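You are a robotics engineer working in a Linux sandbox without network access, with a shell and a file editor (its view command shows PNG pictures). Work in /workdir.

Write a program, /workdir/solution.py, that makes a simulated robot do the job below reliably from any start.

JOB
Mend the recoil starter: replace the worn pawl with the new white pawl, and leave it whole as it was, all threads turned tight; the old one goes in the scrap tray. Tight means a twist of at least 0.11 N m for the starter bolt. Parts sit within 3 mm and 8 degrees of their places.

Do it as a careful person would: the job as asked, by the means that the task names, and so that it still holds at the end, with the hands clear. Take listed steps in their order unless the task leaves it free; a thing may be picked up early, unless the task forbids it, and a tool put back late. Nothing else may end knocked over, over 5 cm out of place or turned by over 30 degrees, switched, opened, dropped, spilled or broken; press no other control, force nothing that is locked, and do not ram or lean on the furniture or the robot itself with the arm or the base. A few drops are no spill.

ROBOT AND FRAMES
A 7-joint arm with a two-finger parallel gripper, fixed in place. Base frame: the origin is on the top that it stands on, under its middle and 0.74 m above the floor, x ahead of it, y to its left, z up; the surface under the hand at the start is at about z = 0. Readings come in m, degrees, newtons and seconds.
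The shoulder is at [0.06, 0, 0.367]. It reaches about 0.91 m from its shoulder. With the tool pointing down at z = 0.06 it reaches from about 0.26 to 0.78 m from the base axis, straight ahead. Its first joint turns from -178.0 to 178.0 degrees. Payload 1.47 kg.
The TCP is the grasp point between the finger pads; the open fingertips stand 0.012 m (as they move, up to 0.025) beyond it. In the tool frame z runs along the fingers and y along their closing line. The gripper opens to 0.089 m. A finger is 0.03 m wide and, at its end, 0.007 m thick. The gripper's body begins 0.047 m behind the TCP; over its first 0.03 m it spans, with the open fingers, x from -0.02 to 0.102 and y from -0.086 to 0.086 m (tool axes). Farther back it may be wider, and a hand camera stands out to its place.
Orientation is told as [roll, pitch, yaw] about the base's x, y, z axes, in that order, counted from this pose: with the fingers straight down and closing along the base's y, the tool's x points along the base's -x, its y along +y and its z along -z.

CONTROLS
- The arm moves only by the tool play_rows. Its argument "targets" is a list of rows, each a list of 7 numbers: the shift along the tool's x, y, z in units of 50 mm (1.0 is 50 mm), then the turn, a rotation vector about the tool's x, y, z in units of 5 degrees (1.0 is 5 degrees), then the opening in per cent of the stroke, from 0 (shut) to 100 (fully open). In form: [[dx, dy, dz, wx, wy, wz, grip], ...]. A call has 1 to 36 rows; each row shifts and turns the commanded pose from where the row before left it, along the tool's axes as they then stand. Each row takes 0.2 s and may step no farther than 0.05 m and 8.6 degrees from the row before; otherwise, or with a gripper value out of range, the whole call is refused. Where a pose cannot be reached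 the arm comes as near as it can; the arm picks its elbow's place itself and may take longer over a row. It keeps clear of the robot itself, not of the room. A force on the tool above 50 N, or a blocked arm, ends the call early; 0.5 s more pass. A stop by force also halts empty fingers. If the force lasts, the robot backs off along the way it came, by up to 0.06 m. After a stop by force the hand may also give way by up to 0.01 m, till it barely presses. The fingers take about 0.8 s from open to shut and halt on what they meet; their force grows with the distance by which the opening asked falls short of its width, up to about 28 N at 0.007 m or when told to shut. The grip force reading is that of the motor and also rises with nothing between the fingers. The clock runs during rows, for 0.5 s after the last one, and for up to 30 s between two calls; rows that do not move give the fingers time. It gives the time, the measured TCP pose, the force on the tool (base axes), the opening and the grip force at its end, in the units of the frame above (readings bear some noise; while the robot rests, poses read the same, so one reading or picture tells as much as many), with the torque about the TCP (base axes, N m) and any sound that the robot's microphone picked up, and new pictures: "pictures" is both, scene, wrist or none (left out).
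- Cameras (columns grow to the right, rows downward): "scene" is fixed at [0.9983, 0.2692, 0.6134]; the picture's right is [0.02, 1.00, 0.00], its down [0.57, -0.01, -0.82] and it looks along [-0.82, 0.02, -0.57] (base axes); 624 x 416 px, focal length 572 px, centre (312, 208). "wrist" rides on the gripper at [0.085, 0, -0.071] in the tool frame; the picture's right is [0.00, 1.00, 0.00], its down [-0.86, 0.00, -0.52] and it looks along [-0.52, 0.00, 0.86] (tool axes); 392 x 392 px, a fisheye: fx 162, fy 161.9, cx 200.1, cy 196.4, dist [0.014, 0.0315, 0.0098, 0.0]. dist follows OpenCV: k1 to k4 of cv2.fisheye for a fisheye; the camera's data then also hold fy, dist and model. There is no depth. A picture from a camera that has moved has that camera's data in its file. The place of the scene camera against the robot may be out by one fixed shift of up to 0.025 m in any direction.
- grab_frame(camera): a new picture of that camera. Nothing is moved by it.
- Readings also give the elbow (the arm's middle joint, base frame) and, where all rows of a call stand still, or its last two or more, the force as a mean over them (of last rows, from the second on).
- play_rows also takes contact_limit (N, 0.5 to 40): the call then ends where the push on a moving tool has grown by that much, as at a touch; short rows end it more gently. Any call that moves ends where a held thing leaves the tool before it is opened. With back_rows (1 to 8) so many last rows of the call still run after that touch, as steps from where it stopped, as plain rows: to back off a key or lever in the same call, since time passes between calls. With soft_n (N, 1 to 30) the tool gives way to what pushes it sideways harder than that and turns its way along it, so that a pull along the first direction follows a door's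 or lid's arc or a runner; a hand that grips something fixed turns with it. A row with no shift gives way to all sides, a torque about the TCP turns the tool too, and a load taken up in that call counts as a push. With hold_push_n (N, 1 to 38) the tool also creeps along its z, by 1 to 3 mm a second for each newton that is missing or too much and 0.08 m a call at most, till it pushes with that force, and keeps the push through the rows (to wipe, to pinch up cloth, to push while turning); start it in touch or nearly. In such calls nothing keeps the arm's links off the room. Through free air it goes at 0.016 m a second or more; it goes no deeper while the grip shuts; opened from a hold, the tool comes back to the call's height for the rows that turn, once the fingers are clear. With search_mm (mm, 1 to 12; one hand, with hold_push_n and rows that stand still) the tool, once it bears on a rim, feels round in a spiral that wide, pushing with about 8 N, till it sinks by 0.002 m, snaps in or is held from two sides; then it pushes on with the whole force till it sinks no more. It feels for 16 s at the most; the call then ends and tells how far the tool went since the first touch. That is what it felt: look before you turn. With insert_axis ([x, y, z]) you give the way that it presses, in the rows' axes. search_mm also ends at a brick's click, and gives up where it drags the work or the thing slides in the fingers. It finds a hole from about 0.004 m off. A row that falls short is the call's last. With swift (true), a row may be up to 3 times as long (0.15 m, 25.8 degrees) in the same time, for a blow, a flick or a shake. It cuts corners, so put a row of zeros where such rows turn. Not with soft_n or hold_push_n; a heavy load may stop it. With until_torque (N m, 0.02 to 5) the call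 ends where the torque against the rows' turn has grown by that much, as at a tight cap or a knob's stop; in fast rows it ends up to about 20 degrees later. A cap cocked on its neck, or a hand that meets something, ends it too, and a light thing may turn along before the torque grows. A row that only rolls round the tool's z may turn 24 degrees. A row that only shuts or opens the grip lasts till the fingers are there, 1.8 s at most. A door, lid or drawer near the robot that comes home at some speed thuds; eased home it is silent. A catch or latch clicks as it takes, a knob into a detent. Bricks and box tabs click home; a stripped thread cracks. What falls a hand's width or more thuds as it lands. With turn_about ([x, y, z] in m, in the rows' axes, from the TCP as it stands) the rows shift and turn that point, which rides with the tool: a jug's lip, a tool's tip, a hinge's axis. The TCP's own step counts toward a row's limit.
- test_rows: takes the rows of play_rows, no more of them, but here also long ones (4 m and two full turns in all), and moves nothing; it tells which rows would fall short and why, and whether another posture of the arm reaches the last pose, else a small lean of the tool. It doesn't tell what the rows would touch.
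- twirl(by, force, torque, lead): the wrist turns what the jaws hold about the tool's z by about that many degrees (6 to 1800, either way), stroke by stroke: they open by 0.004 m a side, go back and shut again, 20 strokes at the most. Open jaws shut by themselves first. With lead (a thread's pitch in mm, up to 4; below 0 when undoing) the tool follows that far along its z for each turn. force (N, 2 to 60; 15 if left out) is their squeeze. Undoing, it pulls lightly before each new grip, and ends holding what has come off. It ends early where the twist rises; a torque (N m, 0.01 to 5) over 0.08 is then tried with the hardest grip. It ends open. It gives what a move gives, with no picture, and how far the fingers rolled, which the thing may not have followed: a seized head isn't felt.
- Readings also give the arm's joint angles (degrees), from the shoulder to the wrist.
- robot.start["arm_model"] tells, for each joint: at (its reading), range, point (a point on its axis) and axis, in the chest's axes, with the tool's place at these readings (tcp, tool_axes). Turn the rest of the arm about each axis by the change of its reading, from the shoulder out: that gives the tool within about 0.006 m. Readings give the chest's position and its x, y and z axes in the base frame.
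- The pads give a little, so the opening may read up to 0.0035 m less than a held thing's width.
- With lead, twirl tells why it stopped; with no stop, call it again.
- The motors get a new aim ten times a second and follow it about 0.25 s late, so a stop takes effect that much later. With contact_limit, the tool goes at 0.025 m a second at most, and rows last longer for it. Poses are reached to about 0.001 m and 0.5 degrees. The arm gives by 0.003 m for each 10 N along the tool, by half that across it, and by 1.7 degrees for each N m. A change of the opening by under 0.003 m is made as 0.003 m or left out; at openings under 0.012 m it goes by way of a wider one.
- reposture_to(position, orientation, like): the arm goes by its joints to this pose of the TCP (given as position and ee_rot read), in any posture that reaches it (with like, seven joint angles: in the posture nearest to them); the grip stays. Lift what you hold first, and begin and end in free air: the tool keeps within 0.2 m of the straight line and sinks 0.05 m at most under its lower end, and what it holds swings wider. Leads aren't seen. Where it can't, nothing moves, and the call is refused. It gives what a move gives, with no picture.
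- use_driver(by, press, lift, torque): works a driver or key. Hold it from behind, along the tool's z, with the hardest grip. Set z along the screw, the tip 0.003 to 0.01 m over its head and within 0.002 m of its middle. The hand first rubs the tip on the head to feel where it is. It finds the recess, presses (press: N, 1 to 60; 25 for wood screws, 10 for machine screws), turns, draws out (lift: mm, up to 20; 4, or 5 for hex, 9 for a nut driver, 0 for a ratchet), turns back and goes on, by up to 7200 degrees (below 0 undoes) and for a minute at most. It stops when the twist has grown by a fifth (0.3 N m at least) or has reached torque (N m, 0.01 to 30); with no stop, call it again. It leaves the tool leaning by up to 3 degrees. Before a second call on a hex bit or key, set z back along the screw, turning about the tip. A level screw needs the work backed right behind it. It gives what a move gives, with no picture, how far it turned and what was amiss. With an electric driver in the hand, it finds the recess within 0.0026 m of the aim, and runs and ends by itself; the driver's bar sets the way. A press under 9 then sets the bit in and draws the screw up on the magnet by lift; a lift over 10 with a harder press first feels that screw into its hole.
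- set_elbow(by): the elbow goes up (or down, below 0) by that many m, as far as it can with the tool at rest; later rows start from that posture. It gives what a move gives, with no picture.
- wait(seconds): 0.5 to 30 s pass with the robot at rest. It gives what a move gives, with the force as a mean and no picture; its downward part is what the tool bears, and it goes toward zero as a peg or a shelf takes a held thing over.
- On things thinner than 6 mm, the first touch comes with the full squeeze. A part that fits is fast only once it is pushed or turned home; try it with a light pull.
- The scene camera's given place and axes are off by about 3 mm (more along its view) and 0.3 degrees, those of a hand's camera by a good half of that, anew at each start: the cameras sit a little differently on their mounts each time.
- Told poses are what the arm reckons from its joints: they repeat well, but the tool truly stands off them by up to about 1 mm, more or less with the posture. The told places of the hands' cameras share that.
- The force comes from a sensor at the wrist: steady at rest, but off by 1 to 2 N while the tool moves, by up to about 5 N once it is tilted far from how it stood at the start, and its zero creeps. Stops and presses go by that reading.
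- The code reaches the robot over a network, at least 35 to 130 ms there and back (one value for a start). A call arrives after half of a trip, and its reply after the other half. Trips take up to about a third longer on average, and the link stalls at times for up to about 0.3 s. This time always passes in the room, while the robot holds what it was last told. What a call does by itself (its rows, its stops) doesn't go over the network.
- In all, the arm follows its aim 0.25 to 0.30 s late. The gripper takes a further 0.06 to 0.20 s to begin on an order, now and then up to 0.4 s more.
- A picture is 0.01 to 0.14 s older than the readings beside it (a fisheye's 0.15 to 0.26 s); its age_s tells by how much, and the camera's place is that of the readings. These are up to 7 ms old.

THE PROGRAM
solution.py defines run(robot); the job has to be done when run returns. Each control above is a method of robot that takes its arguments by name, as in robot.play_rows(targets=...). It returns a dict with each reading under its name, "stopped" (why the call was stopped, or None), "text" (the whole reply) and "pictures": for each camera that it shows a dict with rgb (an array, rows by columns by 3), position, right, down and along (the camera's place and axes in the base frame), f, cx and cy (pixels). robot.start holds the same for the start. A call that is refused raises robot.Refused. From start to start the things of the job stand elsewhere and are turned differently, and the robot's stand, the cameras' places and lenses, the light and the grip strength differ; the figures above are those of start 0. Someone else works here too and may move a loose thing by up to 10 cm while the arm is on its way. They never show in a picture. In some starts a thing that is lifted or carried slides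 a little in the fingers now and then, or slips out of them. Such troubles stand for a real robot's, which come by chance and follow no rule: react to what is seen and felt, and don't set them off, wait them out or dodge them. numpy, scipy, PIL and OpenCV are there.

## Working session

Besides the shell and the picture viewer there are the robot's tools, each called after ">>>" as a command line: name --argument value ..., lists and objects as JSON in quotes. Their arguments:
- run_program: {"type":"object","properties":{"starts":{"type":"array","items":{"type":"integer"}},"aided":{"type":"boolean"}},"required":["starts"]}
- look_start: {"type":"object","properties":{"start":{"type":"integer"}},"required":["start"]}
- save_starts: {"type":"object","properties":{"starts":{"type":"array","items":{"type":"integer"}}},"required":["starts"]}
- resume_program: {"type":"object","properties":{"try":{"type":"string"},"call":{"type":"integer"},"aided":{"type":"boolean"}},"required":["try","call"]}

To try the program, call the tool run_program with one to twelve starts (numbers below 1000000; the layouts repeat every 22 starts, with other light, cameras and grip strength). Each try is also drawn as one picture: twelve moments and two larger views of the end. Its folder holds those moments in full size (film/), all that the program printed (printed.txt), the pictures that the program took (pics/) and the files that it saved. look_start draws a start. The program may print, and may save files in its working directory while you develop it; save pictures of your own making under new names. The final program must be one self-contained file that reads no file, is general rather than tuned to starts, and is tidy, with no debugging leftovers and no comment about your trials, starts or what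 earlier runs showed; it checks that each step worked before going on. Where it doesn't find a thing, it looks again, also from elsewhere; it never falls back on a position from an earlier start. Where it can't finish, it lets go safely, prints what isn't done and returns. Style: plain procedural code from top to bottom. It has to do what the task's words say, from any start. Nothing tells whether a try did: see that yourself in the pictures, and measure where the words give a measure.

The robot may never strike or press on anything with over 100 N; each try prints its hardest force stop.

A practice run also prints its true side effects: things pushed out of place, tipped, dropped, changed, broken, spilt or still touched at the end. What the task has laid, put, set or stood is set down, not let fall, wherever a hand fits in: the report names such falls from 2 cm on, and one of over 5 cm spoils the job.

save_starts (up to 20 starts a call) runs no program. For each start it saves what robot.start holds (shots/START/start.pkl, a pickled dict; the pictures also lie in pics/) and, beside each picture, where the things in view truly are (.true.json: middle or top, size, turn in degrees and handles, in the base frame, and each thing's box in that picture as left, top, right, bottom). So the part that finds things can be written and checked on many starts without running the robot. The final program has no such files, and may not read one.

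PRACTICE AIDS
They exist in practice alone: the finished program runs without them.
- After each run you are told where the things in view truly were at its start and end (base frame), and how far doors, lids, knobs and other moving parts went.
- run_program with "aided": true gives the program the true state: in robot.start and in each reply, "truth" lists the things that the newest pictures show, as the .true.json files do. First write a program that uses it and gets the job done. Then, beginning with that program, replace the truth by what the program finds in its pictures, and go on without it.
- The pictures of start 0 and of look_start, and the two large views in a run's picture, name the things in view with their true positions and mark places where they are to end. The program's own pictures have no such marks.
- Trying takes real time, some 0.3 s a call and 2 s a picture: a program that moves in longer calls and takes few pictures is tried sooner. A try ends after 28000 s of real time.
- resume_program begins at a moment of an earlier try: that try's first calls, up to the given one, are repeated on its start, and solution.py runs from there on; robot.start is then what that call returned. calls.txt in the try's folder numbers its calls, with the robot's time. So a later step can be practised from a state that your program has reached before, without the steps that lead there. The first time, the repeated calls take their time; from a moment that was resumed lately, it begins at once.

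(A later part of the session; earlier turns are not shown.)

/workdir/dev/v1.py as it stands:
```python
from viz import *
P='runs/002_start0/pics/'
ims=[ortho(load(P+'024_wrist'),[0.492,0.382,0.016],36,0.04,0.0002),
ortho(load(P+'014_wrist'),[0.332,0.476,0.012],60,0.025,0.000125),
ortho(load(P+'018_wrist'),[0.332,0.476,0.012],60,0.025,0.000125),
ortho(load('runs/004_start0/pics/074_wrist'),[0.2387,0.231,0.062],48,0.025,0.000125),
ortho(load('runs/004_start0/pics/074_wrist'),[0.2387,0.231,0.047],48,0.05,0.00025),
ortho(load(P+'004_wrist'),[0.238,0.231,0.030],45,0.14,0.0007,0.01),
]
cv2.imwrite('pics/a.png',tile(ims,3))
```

View /tmp/m69b.png

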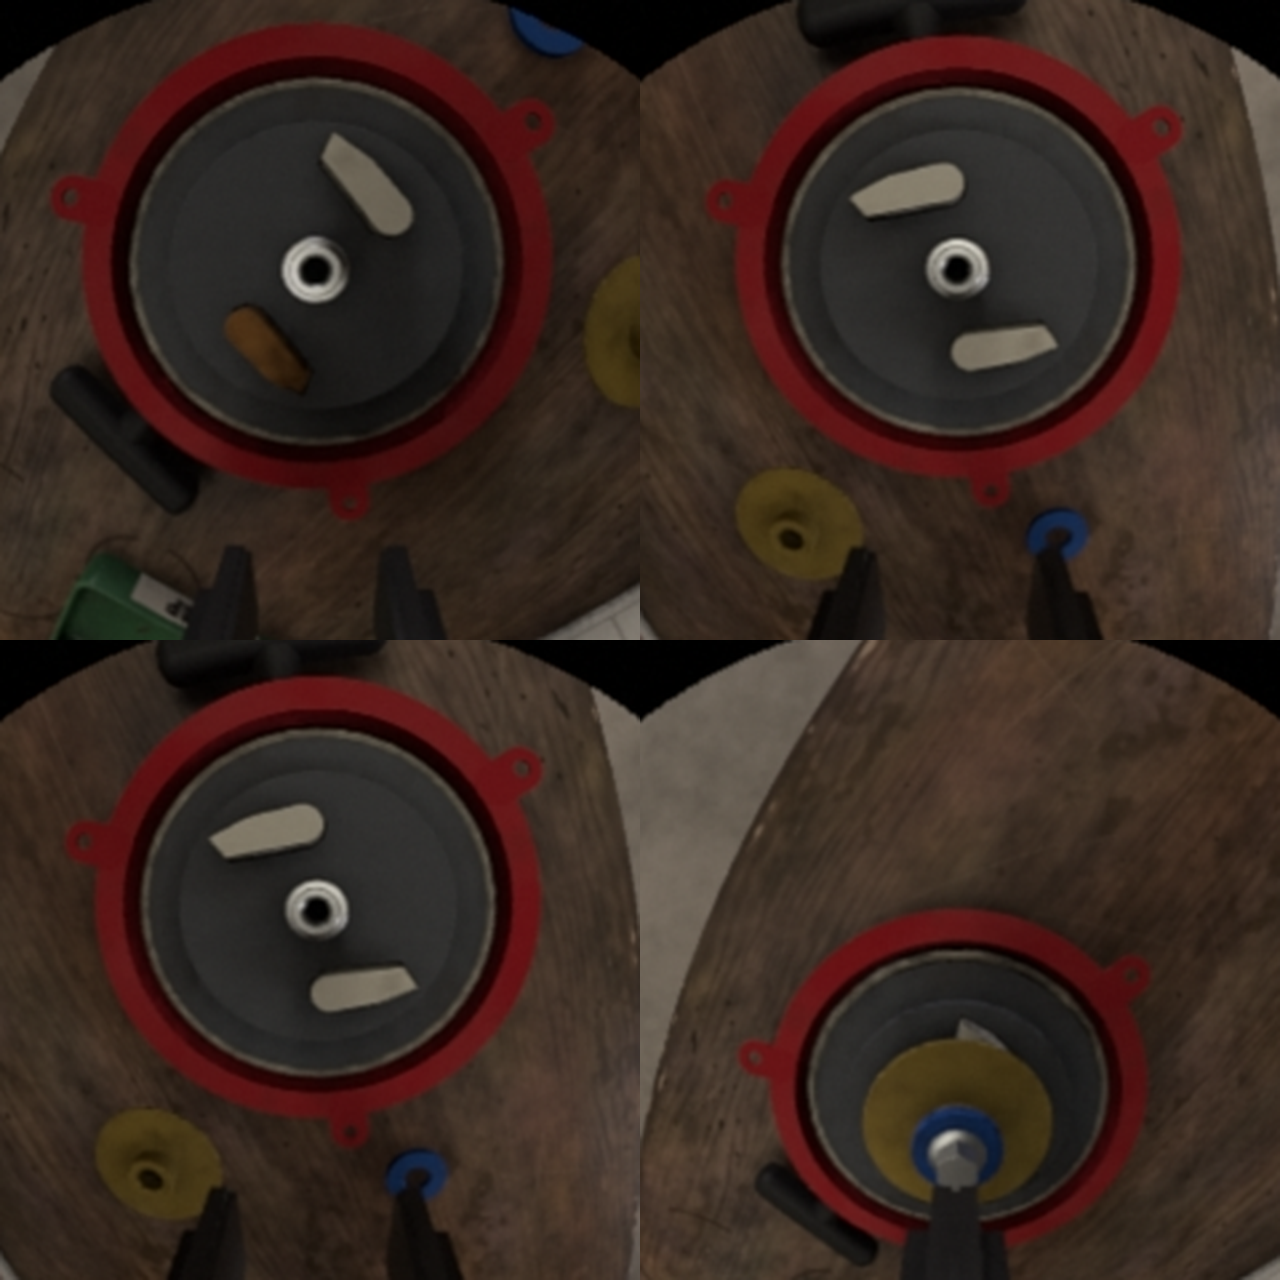

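>>> run_program --starts '[77,78,79,80,81,82,83,84,85,86,87]'

```text
start 77: the program ran to its end; ended at 747 s after 363 calls; force stops 0; side effects: none; picture: runs/048_start77/film.png
truly, at the start (base frame, m): recoil starter middle [0.367, 0.055, 0.031], turned -20.0 degrees; white pawl middle [0.328, 0.057, 0.032], turned 160.0 degrees; white pawl middle [0.739, 0.06, 0.011], turned -110.0 degrees; guide plate middle [0.359, 0.058, 0.051], turned -20.0 degrees; brake washer middle [0.359, 0.058, 0.059], turned -20.0 degrees; starter bolt middle [0.359, 0.058, 0.057], turned -20.0 degrees; scrap top [0.691, 0.17, 0.004], turned -1.0 degrees; starter leaflet middle [0.471, 0.413, 0.133], turned 0.0 degrees; length of timber middle [-0.036, 0.341, 0.019], turned 86.0 degrees
truly, at the end (base frame, m): recoil starter middle [0.366, 0.056, 0.031], turned -20.0 degrees; white pawl middle [0.389, 0.06, 0.032], turned -18.0 degrees; guide plate middle [0.359, 0.059, 0.051], turned -21.0 degrees; brake washer middle [0.358, 0.059, 0.059], turned -22.0 degrees; starter bolt middle [0.358, 0.058, 0.057], turned 92.0 degrees; worn pawl middle [0.693, 0.17, 0.011], turned -75.0 degrees; scrap top [0.691, 0.17, 0.004], turned -1.0 degrees; pawl block middle [0.659, 0.03, 0.008], turned -1.0 degrees; starter leaflet middle [0.471, 0.413, 0.133], turned 0.0 degrees; scrap tray middle [0.691, 0.17, 0.015], turned -1.0 degrees
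Trying again: the pawl is not in the fingers
Trying again: the plate slipped from the fingers
The bolt is tightened to 0.21 N m.
The starter is mended.

start 78: the program ran to its end; ended at 653 s after 312 calls; force stops 0; side effects: none; picture: runs/048_start78/film.png
truly, at the start (base frame, m): recoil starter middle [0.383, 0.119, 0.031], turned -14.0 degrees; white pawl middle [0.525, 0.012, 0.011], turned -130.0 degrees; guide plate middle [0.375, 0.121, 0.051], turned -14.0 degrees; brake washer middle [0.375, 0.121, 0.059], turned -14.0 degrees; starter bolt middle [0.375, 0.121, 0.057], turned -14.0 degrees; scrap top [0.671, 0.172, 0.004], turned -2.0 degrees; pawl block middle [0.636, 0.033, 0.008], turned -2.0 degrees; scrap tray middle [0.671, 0.172, 0.015], turned -2.0 degrees
truly, at the end (base frame, m): recoil starter middle [0.383, 0.119, 0.031], turned -13.0 degrees; white pawl middle [0.406, 0.126, 0.032], turned -14.0 degrees; guide plate middle [0.375, 0.121, 0.051], turned -14.0 degrees; brake washer middle [0.375, 0.122, 0.059], turned -14.0 degrees; starter bolt middle [0.375, 0.121, 0.057], turned 106.0 degrees; worn pawl middle [0.669, 0.186, 0.01], turned 9.0 degrees; scrap top [0.671, 0.172, 0.004], turned -2.0 degrees; starter leaflet middle [0.334, 0.363, 0.133], turned -4.0 degrees; pawl block middle [0.636, 0.033, 0.008], turned -2.0 degrees; scrap tray middle [0.671, 0.172, 0.015], turned -2.0 degrees
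The bolt is tightened to 0.16 N m.
The starter is mended.

start 79: the program ran to its end; ended at 732 s after 345 calls; force stops 0; side effects: none; picture: runs/048_start79/film.png
truly, at the start (base frame, m): recoil starter middle [0.329, -0.409, 0.031], turned 43.0 degrees; white pawl middle [0.2, 0.092, 0.011], turned 18.0 degrees; guide plate middle [0.323, -0.414, 0.051], turned 43.0 degrees; brake washer middle [0.323, -0.414, 0.059], turned 43.0 degrees; starter bolt middle [0.323, -0.414, 0.057], turned 43.0 degrees; worn pawl middle [0.336, -0.386, 0.032], turned 43.0 degrees; scrap top [0.231, -0.138, 0.004], turned 163.0 degrees; starter leaflet middle [0.022, -0.407, 0.133], turned 92.0 degrees; scrap tray middle [0.231, -0.138, 0.015], turned 163.0 degrees
truly, at the end (base frame, m): recoil starter middle [0.33, -0.409, 0.031], turned 43.0 degrees; white pawl middle [0.31, -0.443, 0.032], turned -137.0 degrees; white pawl middle [0.337, -0.386, 0.032], turned 41.0 degrees; guide plate middle [0.323, -0.415, 0.051], turned 42.0 degrees; brake washer middle [0.324, -0.415, 0.059], turned 42.0 degrees; starter bolt middle [0.323, -0.415, 0.057], turned 149.0 degrees; worn pawl middle [0.22, -0.148, 0.01], turned 137.0 degrees; scrap top [0.231, -0.138, 0.004], turned 163.0 degrees; starter leaflet middle [0.022, -0.407, 0.133], turned 92.0 degrees; scrap tray middle [0.231, -0.138, 0.015], turned 163.0 degrees; length of timber middle [0.168, -0.747, 0.019], turned -169.0 degrees
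Trying again: the plate is not in the fingers
The bolt is tightened to 0.16 N m.
The starter is mended.

start 80: the program ran to its end; ended at 658 s after 304 calls; force stops 0; side effects: none; picture: runs/048_start80/film.png
truly, at the start (base frame, m): recoil starter middle [0.313, 0.152, 0.031], turned 84.0 degrees; white pawl middle [0.473, 0.03, 0.011], turned -176.0 degrees; guide plate middle [0.312, 0.144, 0.051], turned 84.0 degrees; brake washer middle [0.312, 0.144, 0.059], turned 84.0 degrees; starter bolt middle [0.312, 0.144, 0.057], turned 84.0 degrees; worn pawl middle [0.303, 0.174, 0.032], turned 84.0 degrees; scrap top [0.625, 0.277, 0.004], turned 8.0 degrees; starter leaflet middle [0.317, 0.483, 0.133], turned 10.0 degrees; scrap tray middle [0.625, 0.277, 0.015], turned 8.0 degrees
truly, at the end (base frame, m): recoil starter middle [0.313, 0.151, 0.031], turned 87.0 degrees; guide plate middle [0.313, 0.143, 0.051], turned 87.0 degrees; brake washer middle [0.313, 0.143, 0.059], turned 87.0 degrees; starter bolt middle [0.312, 0.143, 0.057], turned 170.0 degrees; worn pawl middle [0.623, 0.276, 0.011], turned 118.0 degrees; scrap top [0.625, 0.277, 0.004], turned 8.0 degrees; pawl block middle [0.616, 0.134, 0.008], turned 9.0 degrees; starter leaflet middle [0.317, 0.483, 0.133], turned 10.0 degrees; scrap tray middle [0.625, 0.277, 0.015], turned 8.0 degrees
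The bolt is tightened to 0.21 N m.
The starter is mended.

start 81: the program ran to its end; ended at 605 s after 281 calls; force stops 0; side effects: none; picture: runs/048_start81/film.png
truly, at the start (base frame, m): recoil starter middle [0.334, 0.089, 0.031], turned 3.0 degrees; white pawl middle [0.298, 0.075, 0.032], turned -177.0 degrees; white pawl middle [0.498, -0.085, 0.006], turned 100.0 degrees; guide plate middle [0.326, 0.088, 0.051], turned 3.0 degrees; brake washer middle [0.326, 0.088, 0.059], turned 3.0 degrees; starter bolt middle [0.326, 0.088, 0.057], turned 3.0 degrees; scrap top [0.665, 0.133, 0.004], turned -5.0 degrees; pawl block middle [0.532, -0.056, 0.008], turned -13.0 degrees
truly, at the end (base frame, m): recoil starter middle [0.334, 0.088, 0.031], turned 3.0 degrees; white pawl middle [0.355, 0.101, 0.032], turned 3.0 degrees; guide plate middle [0.327, 0.088, 0.051], turned 2.0 degrees; brake washer middle [0.327, 0.088, 0.059], turned 2.0 degrees; starter bolt middle [0.326, 0.088, 0.057], turned 101.0 degrees; worn pawl middle [0.666, 0.134, 0.011], turned -78.0 degrees; scrap top [0.665, 0.133, 0.004], turned -5.0 degrees; pawl block middle [0.531, -0.056, 0.008], turned -13.0 degrees; starter leaflet middle [0.314, 0.403, 0.133], turned 1.0 degrees; scrap tray middle [0.665, 0.133, 0.015], turned -5.0 degrees
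The bolt is tightened to 0.21 N m.
The starter is mended.

start 82: the program ran to its end; ended at 634 s after 298 calls; force stops 0; side effects: none; picture: runs/048_start82/film.png
truly, at the start (base frame, m): recoil starter middle [0.253, -0.161, 0.031], turned -80.0 degrees; white pawl middle [0.235, -0.126, 0.032], turned 100.0 degrees; white pawl middle [0.41, -0.34, 0.011], turned 152.0 degrees; guide plate middle [0.252, -0.153, 0.051], turned -80.0 degrees; brake washer middle [0.252, -0.153, 0.059], turned -80.0 degrees; starter bolt middle [0.252, -0.153, 0.057], turned -80.0 degrees; scrap top [0.592, -0.328, 0.004], turned -45.0 degrees; starter leaflet middle [0.545, 0.039, 0.133], turned -53.0 degrees
truly, at the end (base frame, m): recoil starter middle [0.252, -0.163, 0.031], turned -82.0 degrees; white pawl middle [0.267, -0.183, 0.032], turned -83.0 degrees; guide plate middle [0.251, -0.155, 0.051], turned -82.0 degrees; brake washer middle [0.251, -0.155, 0.059], turned -82.0 degrees; starter bolt middle [0.251, -0.155, 0.057], turned 44.0 degrees; worn pawl middle [0.593, -0.33, 0.011], turned -122.0 degrees; scrap top [0.592, -0.328, 0.004], turned -45.0 degrees; starter leaflet middle [0.545, 0.039, 0.133], turned -53.0 degrees; pawl block middle [0.472, -0.407, 0.008], turned -44.0 degrees; scrap tray middle [0.592, -0.328, 0.015], turned -45.0 degrees
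The bolt is tightened to 0.17 N m.
The starter is mended.

start 83: the program ran to its end; ended at 624 s after 294 calls; force stops 0; side effects: none; picture: runs/048_start83/film.png
truly, at the start (base frame, m): recoil starter middle [0.302, 0.129, 0.031], turned 47.0 degrees; white pawl middle [0.519, -0.028, 0.011], turned -116.0 degrees; guide plate middle [0.297, 0.123, 0.051], turned 47.0 degrees; brake washer middle [0.297, 0.123, 0.059], turned 47.0 degrees; starter bolt middle [0.297, 0.123, 0.057], turned 47.0 degrees; scrap top [0.565, 0.129, 0.004], turned -86.0 degrees; scrap tray middle [0.565, 0.129, 0.015], turned -86.0 degrees; starter leaflet middle [0.367, 0.453, 0.133], turned 4.0 degrees; pawl block middle [0.656, 0.091, 0.008], turned 3.0 degrees
truly, at the end (base frame, m): recoil starter middle [0.302, 0.13, 0.031], turned 46.0 degrees; white pawl middle [0.307, 0.153, 0.032], turned 46.0 degrees; guide plate middle [0.296, 0.124, 0.051], turned 46.0 degrees; brake washer middle [0.297, 0.124, 0.059], turned 46.0 degrees; starter bolt middle [0.296, 0.124, 0.057], turned 169.0 degrees; worn pawl middle [0.564, 0.129, 0.011], turned 106.0 degrees; scrap top [0.565, 0.129, 0.004], turned -86.0 degrees; scrap tray middle [0.565, 0.129, 0.015], turned -86.0 degrees; starter leaflet middle [0.367, 0.453, 0.133], turned 4.0 degrees; pawl block middle [0.656, 0.091, 0.008], turned 3.0 degrees; length of timber middle [-0.059, 0.354, 0.019], turned 90.0 degrees
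The bolt is tightened to 0.17 N m.
The starter is mended.

start 84: the program ran to its end; ended at 659 s after 301 calls; force stops 0; side effects: none; picture: runs/048_start84/film.png
truly, at the start (base frame, m): recoil starter middle [0.371, 0.163, 0.031], turned 80.0 degrees; white pawl middle [0.376, 0.125, 0.032], turned -100.0 degrees; white pawl middle [0.572, 0.278, 0.011], turned 111.0 degrees; guide plate middle [0.369, 0.155, 0.051], turned 80.0 degrees; brake washer middle [0.369, 0.155, 0.059], turned 80.0 degrees; starter bolt middle [0.369, 0.155, 0.057], turned 80.0 degrees; scrap top [0.586, 0.341, 0.004], turned 14.0 degrees; starter leaflet middle [0.24, 0.505, 0.133], turned 19.0 degrees; scrap tray middle [0.586, 0.341, 0.015], turned 14.0 degrees; pawl block middle [0.592, 0.198, 0.008], turned 14.0 degrees
truly, at the end (base frame, m): recoil starter middle [0.372, 0.164, 0.031], turned 79.0 degrees; white pawl middle [0.377, 0.125, 0.032], turned -101.0 degrees; guide plate middle [0.371, 0.156, 0.051], turned 79.0 degrees; brake washer middle [0.371, 0.156, 0.059], turned 79.0 degrees; starter bolt middle [0.37, 0.156, 0.057], turned 170.0 degrees; worn pawl middle [0.593, 0.33, 0.01], turned -153.0 degrees; scrap top [0.586, 0.341, 0.004], turned 14.0 degrees; pawl block middle [0.592, 0.198, 0.008], turned 14.0 degrees; scrap tray middle [0.586, 0.341, 0.015], turned 14.0 degrees; starter leaflet middle [0.24, 0.505, 0.133], turned 19.0 degrees
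The bolt is tightened to 0.16 N m.
The starter is mended.

start 85: the program ran to its end; ended at 726 s after 325 calls; force stops 0; side effects: none; picture: runs/048_start85/film.png
truly, at the start (base frame, m): recoil starter middle [0.251, -0.116, 0.031], turned -51.0 degrees; white pawl middle [0.106, -0.294, 0.011], turned -124.0 degrees; guide plate middle [0.246, -0.109, 0.051], turned -51.0 degrees; brake washer middle [0.246, -0.109, 0.059], turned -51.0 degrees; starter bolt middle [0.246, -0.109, 0.057], turned -51.0 degrees; worn pawl middle [0.273, -0.124, 0.032], turned -51.0 degrees; scrap top [0.419, -0.28, 0.004], turned -56.0 degrees; pawl block middle [0.286, -0.333, 0.008], turned -56.0 degrees; scrap tray middle [0.419, -0.28, 0.015], turned -56.0 degrees
truly, at the end (base frame, m): recoil starter middle [0.252, -0.117, 0.031], turned -52.0 degrees; white pawl middle [0.274, -0.126, 0.032], turned -53.0 degrees; guide plate middle [0.247, -0.111, 0.051], turned -52.0 degrees; brake washer middle [0.247, -0.11, 0.059], turned -53.0 degrees; starter bolt middle [0.247, -0.11, 0.057], turned 51.0 degrees; worn pawl middle [0.42, -0.281, 0.011], turned -126.0 degrees; scrap top [0.419, -0.28, 0.004], turned -56.0 degrees; starter leaflet middle [0.421, 0.041, 0.133], turned -56.0 degrees; pawl block middle [0.288, -0.334, 0.008], turned -55.0 degrees; scrap tray middle [0.419, -0.28, 0.015], turned -56.0 degrees
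Trying again: the pawl is not in the fingers
The bolt is tightened to 0.23 N m.
The starter is mended.

start 86: the program ran to its end; ended at 69 s after 59 calls; force stops 0; side effects: none; picture: runs/048_start86/film.png
truly, at the start (base frame, m): recoil starter middle [0.283, 0.202, 0.031], turned -34.0 degrees; white pawl middle [0.246, 0.213, 0.032], turned 146.0 degrees; white pawl middle [0.667, 0.177, 0.011], turned -110.0 degrees; guide plate middle [0.276, 0.207, 0.051], turned -34.0 degrees; brake washer middle [0.276, 0.207, 0.059], turned -34.0 degrees; starter bolt middle [0.276, 0.207, 0.057], turned -34.0 degrees; worn pawl middle [0.307, 0.2, 0.032], turned -34.0 degrees; scrap top [0.627, 0.297, 0.004], turned 8.0 degrees; pawl block middle [0.617, 0.154, 0.008], turned 8.0 degrees
truly, at the end (base frame, m): recoil starter middle [0.283, 0.202, 0.031], turned -34.0 degrees; white pawl middle [0.667, 0.177, 0.011], turned -110.0 degrees; guide plate middle [0.276, 0.207, 0.051], turned -34.0 degrees; brake washer middle [0.276, 0.207, 0.059], turned -34.0 degrees; starter bolt middle [0.276, 0.207, 0.057], turned -34.0 degrees; worn pawl middle [0.307, 0.2, 0.032], turned -34.0 degrees; scrap top [0.627, 0.297, 0.004], turned 8.0 degrees; pawl block middle [0.617, 0.154, 0.008], turned 8.0 degrees; scrap tray middle [0.627, 0.297, 0.015], turned 8.0 degrees
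Trying again: a place is out of reach
Trying again: a place is out of reach
Trying again: a place is out of reach
Trying again: a place is out of reach
Trying again: a place is out of reach
Trying again: a place is out of reach
Trying again: a place is out of reach
Trying again: a place is out of reach
Trying again: a place is out of reach
Trying again: a place is out of reach
Not done: find the things, lay the new pawl ready, take the bolt out, take the washer off, take the plate off, tell the pawls apart, scrap the worn pawl, fit the new pawl, put the plate back, put the washer back, put the bolt in, tighten the bolt

start 87: the program ran to its end; ended at 648 s after 301 calls; force stops 0; side effects: none; picture: runs/048_start87/film.png
truly, at the start (base frame, m): recoil starter middle [0.228, -0.152, 0.031], turned -48.0 degrees; white pawl middle [0.259, -0.308, 0.011], turned 146.0 degrees; guide plate middle [0.223, -0.146, 0.051], turned -48.0 degrees; brake washer middle [0.223, -0.146, 0.059], turned -48.0 degrees; starter bolt middle [0.223, -0.146, 0.057], turned -48.0 degrees; worn pawl middle [0.251, -0.159, 0.032], turned -48.0 degrees; scrap top [0.456, -0.31, 0.004], turned -48.0 degrees; pawl block middle [0.332, -0.382, 0.008], turned -48.0 degrees; scrap tray middle [0.456, -0.31, 0.015], turned -48.0 degrees
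truly, at the end (base frame, m): recoil starter middle [0.227, -0.152, 0.031], turned -47.0 degrees; white pawl middle [0.25, -0.159, 0.032], turned -46.0 degrees; guide plate middle [0.222, -0.146, 0.051], turned -47.0 degrees; brake washer middle [0.222, -0.147, 0.059], turned -47.0 degrees; starter bolt middle [0.222, -0.146, 0.057], turned 40.0 degrees; worn pawl middle [0.458, -0.311, 0.011], turned -128.0 degrees; scrap top [0.456, -0.31, 0.004], turned -48.0 degrees; starter leaflet middle [0.424, 0.034, 0.133], turned -60.0 degrees; pawl block middle [0.333, -0.382, 0.008], turned -47.0 degrees; scrap tray middle [0.456, -0.31, 0.015], turned -48.0 degrees
The bolt is tightened to 0.21 N m.
The starter is mended.
```

```bash
cd /workdir && cp solution.py keep/v1.py
```

```text
(no output)
```

```bash
cd /workdir; cut -c1-200 runs/048_start86/calls.txt | head -64; ls runs/048_start86/pics | grep png | tr '\n' ' '; cat src/p3*.py
```

```text
1 1.2 s play_rows
2 1.2 s grab_frame
3 1.3 s grab_frame
4 6.8 s play_rows
5 7.5 s play_rows
6 8.7 s play_rows
7 9.6 s set_elbow
8 9.6 s grab_frame
9 9.7 s grab_frame
10 13.7 s play_rows
11 14.4 s play_rows
12 15.6 s play_rows
13 16.5 s set_elbow
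14 16.6 s grab_frame
15 16.6 s grab_frame
16 20.4 s play_rows
17 21.2 s play_rows
18 22.4 s play_rows
19 23.3 s set_elbow
20 23.3 s grab_frame
21 23.4 s grab_frame
22 27.3 s play_rows
23 28.1 s play_rows
24 29.3 s play_rows
25 30.2 s set_elbow
26 30.2 s grab_frame
27 30.2 s grab_frame
28 34.3 s play_rows
29 35.1 s play_rows
30 36.3 s play_rows
31 37.2 s set_elbow
32 37.2 s grab_frame
33 37.3 s grab_frame
34 41.4 s play_rows
35 42.1 s play_rows
36 43.3 s play_rows
37 44.2 s set_elbow
38 44.2 s grab_frame
39 44.3 s grab_frame
40 48.1 s play_rows
41 48.9 s play_rows
42 50.1 s play_rows
43 50.9 s set_elbow
44 51.0 s grab_frame
45 51.0 s grab_frame
46 54.9 s play_rows
47 55.7 s play_rows
48 56.9 s play_rows
49 57.7 s set_elbow
50 57.8 s grab_frame
51 57.8 s grab_frame
52 61.7 s play_rows
53 62.5 s play_rows
54 63.6 s play_rows
55 64.5 s set_elbow
56 64.5 s grab_frame
57 64.6 s grab_frame
58 68.4 s play_rows
59 69.2 s play_rows
000_scene.png 000_wrist.png 002_scene.png 003_wrist.png 009_scene.png 010_wrist.png 016_scene.png 017_wrist.png 023_scene.png 024_wrist.png 030_scene.png 031_wrist.png 037_scene.png 038_wrist.png 044_scene.png 045_wrist.png 051_scene.png 052_wrist.png 058_scene.png 059_wrist.png 065_scene.png 066_wrist.png 

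# ---------------------------------------------------------------- keeping clear

def edge_points(corners, spacing):
    """Points along the top outline of a convex piece."""
    hull = cv2.convexHull(np.float32(corners[:, :2]))[:, 0]
    hull = np.vstack([hull, hull[:1]])
    way = np.r_[0, np.cumsum(np.linalg.norm(np.diff(hull, axis=0), axis=1))]
    at = np.linspace(0, way[-1], int(way[-1] / spacing) + 4)
    return np.c_[np.interp(at, way, hull[:, 0]), np.interp(at, way, hull[:, 1]), np.full(len(at), corners[:, 2].max())]


def seat(job, name):
    """The pose of a part in its place on the starter.  The worn pawl's side is 0 or 180 degrees from the handle."""
    starter = job["things"]["starter"]
    if name in SEATS:
        return raised(starter, SEATS[name])
    reel = starter + [0, 0, 0, job["side"] + 180 * (name == "good pawl"), 0]
    return np.r_[placed(reel, [PEG_OUT, -PEG_END[1], REEL_TOP + PAWL_THICK / 2]), reel[3:]]


def obstacles(job, without=()):
    """Points on all that the hand must not touch."""
    extras = {"starter": [box(0.013, 0.042, 0.03) + [HANDLE_OUT, 0, 0], disc(0.06, 0.026), disc(0.04, REEL_TOP),
                          disc(0.0105, SEATS["plate"]), disc(0.007, POST_TOP)],
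              "block": [box(0.013, 0.016, BLOCK_TOP)], "plate": [disc(HUB_WIDTH / 2, 0.013)]}
    points, things = [job["fixed"]], dict(job["things"])
    things.update({name: seat(job, name) for name in job["seated"] if "starter" in things})
    for name, pose in things.items():
        if name not in without:
            points += [edge_points(placed(pose, piece), 0.006) for piece in shape_of(name)[0] + extras.get(name, [])]
    return np.vstack(points)


def clearance(job, poses, width, without=()):
    """For each pose, how far the hand and its load are from anything else."""
    tip, half = tip_reach(width), width / 2
    boxes = [((-FINGER_HALF, 0, tip - 0.02), (FINGER_HALF, half + 0.008, tip)),
             ((-FINGER_HALF, 0, tip - 0.05), (FINGER_HALF, half + 0.018, tip - 0.016)),
             ((-0.02, 0, -0.05), (0.02, half + 0.042, tip - 0.04)),
             ((-0.025, 0, -0.1), (0.03, 0.086, -0.047)),
             ((0, 0, -0.15), (0.105, 0.035, -0.047)),
             ((-0.045, 0, -0.3), (0.05, 0.06, -0.09))]
    if job["held"]:
        load = np.vstack(shape_of(job["held"][0])[0]) @ job["held"][2].T + job["held"][1]
        load[:, 1] = abs(load[:, 1])
        boxes.append((load.min(0) * [1, 0, 1], load.max(0)))
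    low, high = np.array(boxes).transpose(1, 0, 2)
    points, gaps = obstacles(job, without), []
    for pose in np.atleast_2d(poses):
        axes = hand_axes(*pose[3:])
        own = (points - pose[:3]) @ axes
        own[:, 1] = abs(own[:, 1])
        own = own[(abs(own[:, 0]) < 0.16) & (own[:, 1] < 0.14), None]
        outside = np.maximum(low - own, own - high)
        gap = np.linalg.norm(np.maximum(outside, 0), axis=-1) + np.minimum(outside.max(-1), 0)
        gap[:, 3:6] -= 0.008
        bench = pose[2] + np.minimum(low[3:6] * axes[2], high[3:6] * axes[2]).sum(1).min()
        gaps.append(min(gap.min(initial=0.05), bench - 0.006))
    return np.array(gaps)


def easiest(job, plans, width, without=(), extra=0.0):
    """Index of the plan (one pose or several) that is best in reach and clearest."""
    plans = np.array(plans).reshape(len(plans), -1, 5)
    _, cost, wrists, _ = postures(job, plans.reshape(-1, 5))
    cost, wrists = cost.reshape(plans.shape[:2]).sum(1) + extra, wrists.reshape(len(plans), -1, 1, 3)
    best, least = None, np.inf
    for index in np.argsort(cost):
        if cost[index] >= least:
            break
        gap = min(clearance(job, plans[index], np.broadcast_to(width, len(plans))[index], without).min(),
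                  np.linalg.norm(wrists[index] - job["fixed"], axis=-1).min() - 0.08)
        total = cost[index] + 6 * max(1 - gap / 0.012, 0) ** 2 + 8000 * max(0.0015 - gap, 0)
        if total < least:
            best, least = index, total
    if best is None:
        raise Trouble("a place is out of reach")
    return best


def eased(pose):
    """The pose, drawn back from the near or the far end of the arm's reach."""
    return pose + np.r_[(np.clip(stretch(pose), 0.24, 0.68) - stretch(pose)) * toward(bearing(pose)), 0, 0]


def righted(pose):
    """Where a leaning hand can come upright."""
    return eased(pose) * [1, 1, 1, 1, 0] if abs(pose[4]) > 3 else pose


def cross(job, pose):
    """Up, across at the lowest clear height, and down to the pose.  The hand goes across upright if it can."""
    start, ways = pose_now(job), []
    for z in np.arange(np.clip(max(start[2], pose[2]), 0.04, 0.16), 0.37, 0.01):
        way = [np.r_[end[:2], max(z, end[2]), end[3:]] for end in (start, righted(start), righted(pose), pose)]
        wanted = np.isfinite(postures(job, way[1:3])[1]) & (abs(wrap(pose[3] - start[3])) > 15)
        way = [station for station, kept in zip(way, (True, *wanted, True)) if kept]
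        path = [step for a, b in zip(way, way[1:]) for step in leg(a, b, 0.02, 8)]
        ways.append((clearance(job, path, job["width"]).min(), way))
        if ways[-1][0] > 0.01:
            break
    way = [start] + max(ways, key=lambda way: way[0])[1]
    way.append(np.r_[pose[:2], np.clip(OVER_ALL, pose[2], way[-1][2]), pose[3:]])
    corners = [b for a, b in zip(way, way[1:]) if abs(b - a).max() > 0.001 for _ in range(2)]
    stopped = go(job, *corners, way[-1], rest=1)
    if not stopped and way[-1][2] > pose[2]:
        stopped = go(job, pose, step=WARY, contact_limit=8)
    if stopped:
        raise Trouble("the arm was stopped on its way: " + stopped)
    square_up(job)
    job["no force"] = job["no force"] + job["force"]
    if np.linalg.norm(job["place"] - pose[:3]) > 0.004:
        raise Trouble("a place is out of reach")


def unwind(job, pose):
    """Joints one and three may wind up against each other.  Undo that near a pose, where the upper arm is nearly upright."""
    way, facing = bearing(pose), np.clip(wrap(pose[3] - bearing(pose)), -90, 90)
    poses = np.array([np.r_[at_height(SHOULDER + out * toward(way + aside), 0.18), way + aside + facing, 0]
                      for aside in (0, -20, 20, -40, 40) for out in np.arange(0.3, 0.5, 0.01)])
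    angles = np.nan_to_num(postures(job, poses)[0])
    best = easiest(job, poses, STROKE, extra=abs(angles[:, 1] - 4) / 4 + abs(angles[:, 2]) / 30 + abs(wrap(bearing(poses) - way)) / 40
                   + 200 * (0.05 - clearance(job, poses, STROKE)))
    try:
        cross(job, poses[best])
    except Trouble:
        if job["place"][2] < 0.13:
            raise
    reposture(job, poses[best], angles[best])


def travel(job, pose):
    """Go to a pose.  With empty fingers, unwind the arm first if it needs that, and again if it winds up on the way."""
    def wound_up():
        return abs(job["reply"]["joint angles"][2]) > 80 and "leaflet" in job and not job["held"]

    if wound_up():
        unwind(job, pose)
    cross(job, pose)
    if wound_up():
        unwind(job, pose)
        cross(job, pose)


def free_places(job, radius, spacing):
    """Places on the bare bench with that much room around them."""
    room = ndimage.distance_transform_edt(job["bare"]) * MAP_CELL
    stride = round(spacing / MAP_CELL)
    places = job["grid"][::stride, ::stride][room[::stride, ::stride] > radius]
    gaps = np.linalg.norm(places[:, None, :2] - obstacles(job)[:, :2], axis=-1).min(1)
    return places[gaps > radius]


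def edge_risk(job, places):
    """How much less a place is liked because a part dropped there might go over the edge of the bench."""
    return 50 * np.maximum(0.13 - on_grid(job["grid"], job["inland"], places), 0)


def stances(place, leans=(0,)):
    """Headings all round, with leans, for working at a place."""
    return [(bearing(place) + heading, lean) for lean in leans for heading in range(-150, 151, 15)]


# ---------------------------------------------------------------- looking

def viewpoint(job, place, heading=None, height=0.17):
    """The pose of the hand that holds the camera straight above a place."""
    heading = pose_now(job)[3] - bearing(job["aim"]) + bearing(place) if heading is None else heading
    poses = np.array([pose_for(at_height(place, height + more), CAMERA, *stance)
                      for more in (0, 0.04, 0.1) for stance in stances(place, (0, -15, -30, 15))])
    extra = abs(wrap(poses[:, 3] - heading)) / 120 + abs(poses[:, 4]) / 25 + 20 * poses[:, 2]
    return poses[easiest(job, poses, job["width"], extra=extra)]


def look_down_on(job, place, heading=None, height=0.17):
    travel(job, viewpoint(job, place, heading, height))
    return hand_picture(job)


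def in_reach(job, place):
    """Whether a place is on the bench and the hand camera can get above it."""
    try:
        return on_grid(job["grid"], job["bench"], place)[0] and clearance(job, viewpoint(job, place), job["width"])[0] > 0.005
    except Trouble:
        return False


def other_part(job, name, pose):
    """Whether a small part that might be taken for this one is known to be there."""
    others = [seat(job, other) for other in job["seated"] if "pawl" in other and other != name]
    others += [place for other, place in job["things"].items() if other in LYING and other != name]
    return name in LYING and any(np.linalg.norm(pose[:2] - other[:2]) < 0.014 for other in others)


def on_bench(job, name, found):
    """The marks that lie on the bench and not within another thing."""
    def possible(pose):
        around = pose[:3] + disc(abs(shape_of(name)[0][0][:, :2]).max() + 0.03, 0)
        taken = any(cv2.pointPolygonTest(cv2.convexHull(np.float32(placed(place, shape_of(other)[0][0])[:, :2])),
                                         tuple(pose[:2]), True) > -0.002
                    for other, place in job["things"].items() if other in ("starter", "tray", "block") and other != name)
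        bench = on_grid(job["grid"], job["bench"], np.vstack([pose[:3], around]))
        return bench[0] and bench.mean() > 0.3 and not taken and not other_part(job, name, pose)
    return [mark for mark in found if possible(mark[1])]


def recognise(job, name, pictures, middle, half):
    """The pose of a thing on the bench near `middle`, or None."""
    found = on_bench(job, name, marks(pictures, name, middle, half, LYING.get(name, 0)))
    pose, share = best_fit(pictures, name, [mark for mark in found[:4] if mark[0] > SURE[name][0]])
    return pose if share > SURE[name][1] else None


def look_for(job, name, lead, heading):
    """Look down on the place of a lead, then on the thing itself if it lies off to one side.  Gives its pose or None."""
    pose = None
    for _ in range(3):
        picture = look_down_on(job, lead, heading, {"starter": 0.21, "tray": 0.24}.get(name, 0.17))
        pose = recognise(job, name, [picture], lead, 0.14)
        if pose is None:
            break
        job["things"][name] = pose
        if np.linalg.norm(pose[:2] - lead[:2]) < 0.02:
            break
        lead = pose
    return pose


def find(job, name, heading=None, look=look_for):
    """Look at a thing from above: where it last was, else wherever something like it shows."""
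    leads = [job["things"][name]] if name in job["things"] else []
    for aside in (0, 60, -60, None):
        for index, lead in enumerate(leads):
            if all(np.linalg.norm(lead[:2] - other[:2]) > 0.04 for other in leads[:index]) and in_reach(job, lead):
                pose = look(job, name, lead, heading)
                if pose is not None:
                    return pose
        if aside is None:
            raise Trouble(f"the {name} is not to be seen")
        views = job["survey"]
        if leads or aside:
            views = [high_pictures(job, facing)[0] for facing in aside + wound(job) * np.array([45, -45])]
            heading = bearing(job["middle"]) - 1.5 * aside
        found = [on_bench(job, name, marks(pictures, name, job["middle"], 0.55, LYING.get(name, 0)))[:2]
                 for pictures in (views, [scene_picture(job)])]
        leads = [pose for _, pose in sorted(found[0] + found[1], key=lambda mark: -mark[0])]


def hover(job, name, pose_by):
    """Go to a pose that hangs on where a thing is, and look again from there.  Gives the thing's pose."""
    for doubt in (0.95, 0.8, 0.65, 0.5):
        old = job["things"][name]
        travel(job, pose_by())
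        picture = hand_picture(job)
        guess = np.r_[old[:3], starter_turn([picture], old), 0] if name == "starter" else old
        pose, share = fit_shape([picture], name, guess, FREE[name] + (2,) * (name == "starter"))
        seen = share > doubt * SURE[name][1]
        pose = pose if seen else find(job, name)
        pose[3] = old[3] + wrap(pose[3] - old[3], 180 if name == "block" and job["bolt stands"] else ALIKE[name])
        job["things"][name] = pose
        if seen and np.linalg.norm(pose[:2] - old[:2]) < 0.004:
            return pose
    raise Trouble(f"the {name} is not where it seems to be")


def look_around(job, name, spot, heading=None):
    """The pose of a part near a spot, at any height and however tipped, from three views; or None."""
    for _ in range(3):
        job["view turn"] += 40
        places = [spot[:3] + 0.045 * toward(job["view turn"] + angle) for angle in (0, 120, 240)]
        pictures = [look_down_on(job, place, heading, 0.2) for place in places if in_reach(job, place)]
        pose, share = spot_fallen(job, name, pictures, spot) if len(pictures) > 1 else (None, 0)
        if share < 0.62 * SURE[name][1]:
            break
        if np.linalg.norm(pose[:2] - spot[:2]) < 0.045 and share > job["strictness"] * SURE[name][1]:
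            job["things"][name], job["strictness"] = pose, 0.8
            return pose
        spot = pose
    return None


def locate(job, name):
    """Find a part that got away: near where it was, on the starter, in the tray, farther around, or anywhere."""
    things = job["things"]
    last = job["last seen"][name] = things.pop(name, job["last seen"].get(name, things["starter"]))
    for spot in [last, things["starter"], things["tray"], *(last[:3] + 0.16 * toward(np.arange(0.0, 360.0, 60)))]:
        if look_around(job, name, spot) is not None:
            return things[name]
    try:
        return find(job, name, look=look_around)
    except Trouble:
        job["strictness"] -= 0.06
        raise


def spot_fallen(job, name, pictures, middle):
    """The likeliest pose of a fallen part near `middle`, and its share."""
    found = [mark for z in np.arange(0, 0.07, 0.015) for mark in marks(pictures, name, middle, 0.13, z + LYING.get(name, 0))
             if on_grid(job["grid"], job["bench"], mark[1])[0] and not other_part(job, name, mark[1])]
    found.sort(key=lambda mark: -mark[0])
    found = [mark for index, mark in enumerate(found)
             if sum(np.linalg.norm(mark[1][:2] - other[1][:2]) < 0.015 for other in found[:index]) < 2]
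    fits = [best_fit(pictures, name, [mark], fallen=True) for mark in found[:14]]
    fits = [(pose, share) for pose, share in fits if pose[2] > LYING.get(name, 0) - 0.004
            and not other_part(job, name, pose) and (name != "bolt" or 0 <= pose[4] < 125)]
    return max(fits, key=lambda fit: fit[1], default=(None, 0.0))


def high_pictures(job, facing, shifts=((0, 0),)):
    """Hand pictures from high above the work."""
    middle = job["middle"]
    place = SHOULDER + toward(bearing(middle)) * np.clip(stretch(middle), 0.35, 0.55)
    pictures = []
    for shift in shifts:
        travel(job, np.r_[place[:2] + shift, SURVEY_HEIGHT, bearing(middle) + facing, 0])
        pictures.append(hand_picture(job))
    return pictures


def wound(job):
    """To which side the wrist is wound: 1 or -1."""
    return 1 if wrap(pose_now(job)[3] - bearing(job["aim"])) > 0 else -1


def first_look(job):
    """The rough middle of the work: between the starter and the tray."""
    go(job, np.r_[job["aim"][:2], max(job["aim"][2], SURVEY_HEIGHT), pose_now(job)[3], 0], rest=2)
    square_up(job)
    for facing in (90, 0, -90, None):
        pictures = [scene_picture(job), hand_picture(job)]
        best = [max([mark for picture in pictures for mark in marks([picture], name, SHOULDER, 0.75)],
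                    key=lambda mark: mark[0], default=(0, None)) for name in ("starter", "tray")]
        if best[0][0] > SURE["starter"][0]:
            near = best[1][0] > SURE["tray"][0] and np.linalg.norm(best[1][1][:2] - best[0][1][:2]) < 0.55
            return (best[0][1] + best[int(near)][1])[:3] / 2
        if facing is not None:
            travel(job, np.r_[job["aim"], bearing(job["aim"]) + facing, 0])
    raise Trouble("the starter is not to be seen")


def learn_mount(job):
    """Learn how the hand camera truly sits, from four views of the starter that have to agree."""
    for _ in range(3):
        starter, views = job["things"]["starter"], []
        place = SHOULDER + toward(bearing(starter)) * max(stretch(starter), 0.24)
        side = wound(job)
        for facing, z in ((120, 0.15), (40, 0.1), (-40, 0.15), (-120, 0.1)):
            travel(job, np.r_[place[:2], z, bearing(starter) + side * facing, 0])
            views.append(hand_picture(job))
        starter = best_fit(views[-2:], "starter", marks(views[-2:], "starter", starter, 0.14)[:1])[0]
        if starter is None:
            break
        job["things"]["starter"] = starter
        starter, share = fit_shape(views, "starter", np.r_[starter, np.zeros(6)], (0, 1, 3, *range(5, 11)))
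        if share > 0.7:
            job["things"]["starter"], job["mount"] = starter[:5], starter[5:]
            return
    raise Trouble("the views of the starter do not agree")


def survey(job):
    """Find the things, the free bench and the leaflet."""
    job["middle"] = first_look(job)
    pictures, high, side = [], np.zeros((0, 3)), wound(job)
    for facing in (45, -45, -120, 120, 0):
        pictures += high_pictures(job, side * facing, ((0, 0), (0.05, 0), (0, 0.05)))
        high = np.vstack([high, high_points(pictures[-3:])])
        starter, share = best_fit(pictures[-1:], "starter", marks(pictures[-3:], "starter", job["middle"], 0.4)[:1])
        face, back = leaflet_face(high, starter) if share > 0.3 else ([], None)
        if facing != 45 and len(face) > 40:
            break
    if len(face) < 12:
        raise Trouble("the starter and its leaflet are not to be seen")
    job["grid"] = level_grid(at_height(job["middle"], 0), 0.65, MAP_CELL)
    job["bare"] = bare_bench(pictures, job["grid"], starter)
    board, job["leaflet"] = leaning_board(face, back, job["grid"], job["bare"])
    job["fixed"] = np.vstack([job["fixed"], board])
    top = cv2.fillConvexPoly(np.uint8(job["bare"]), cv2.convexHull(np.int32(np.argwhere(job["bare"].T))), 1) > 0
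    in_front = job["grid"] @ job["leaflet"][:3] + job["leaflet"][3] < 0
    stand = np.all((job["grid"] > STAND.min(0))[..., :2] & (job["grid"] < STAND.max(0))[..., :2], -1)
    job["bench"] = ((top | ~mosaic(pictures, job["grid"])[1]) & in_front | ndimage.binary_fill_holes(job["bare"])) & ~stand
    job["inland"] = ndimage.distance_transform_edt(top) * MAP_CELL
    job["things"]["starter"] = starter
    learn_mount(job)
    job["survey"] = [remounted(picture, job["mount"]) for picture in pictures]
    for name in ("tray", "block"):
        pose = recognise(job, name, job["survey"], job["middle"], 0.55)
        job["things"][name] = find(job, name) if pose is None else pose
```

View /workdir/runs/048_start86/film.png

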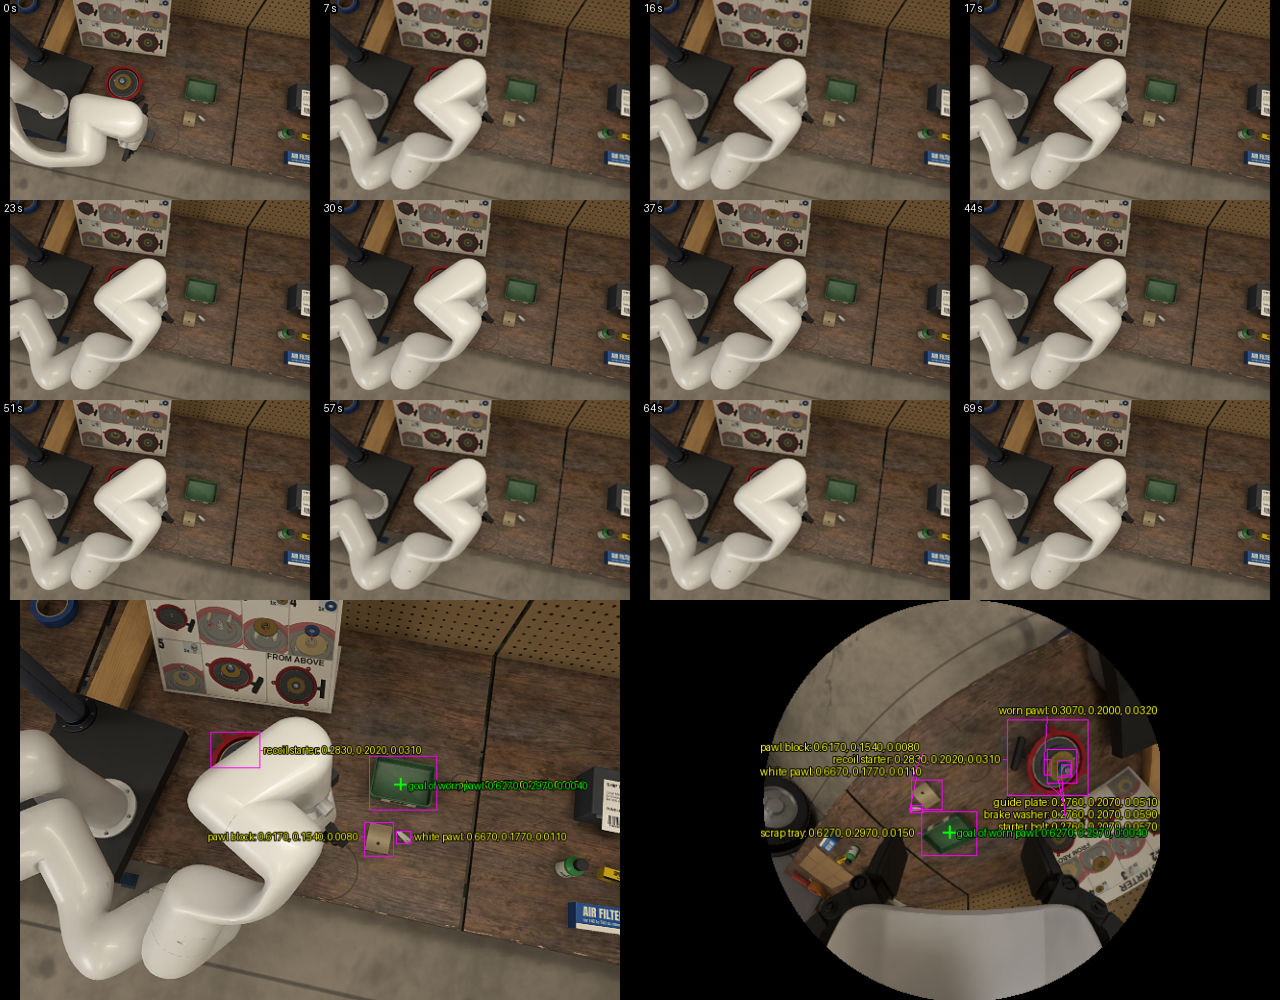

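>>> save_starts --starts '[86]'

```text
shots/86: start.pkl, pics/000_scene.true.json, pics/000_wrist.true.json
```

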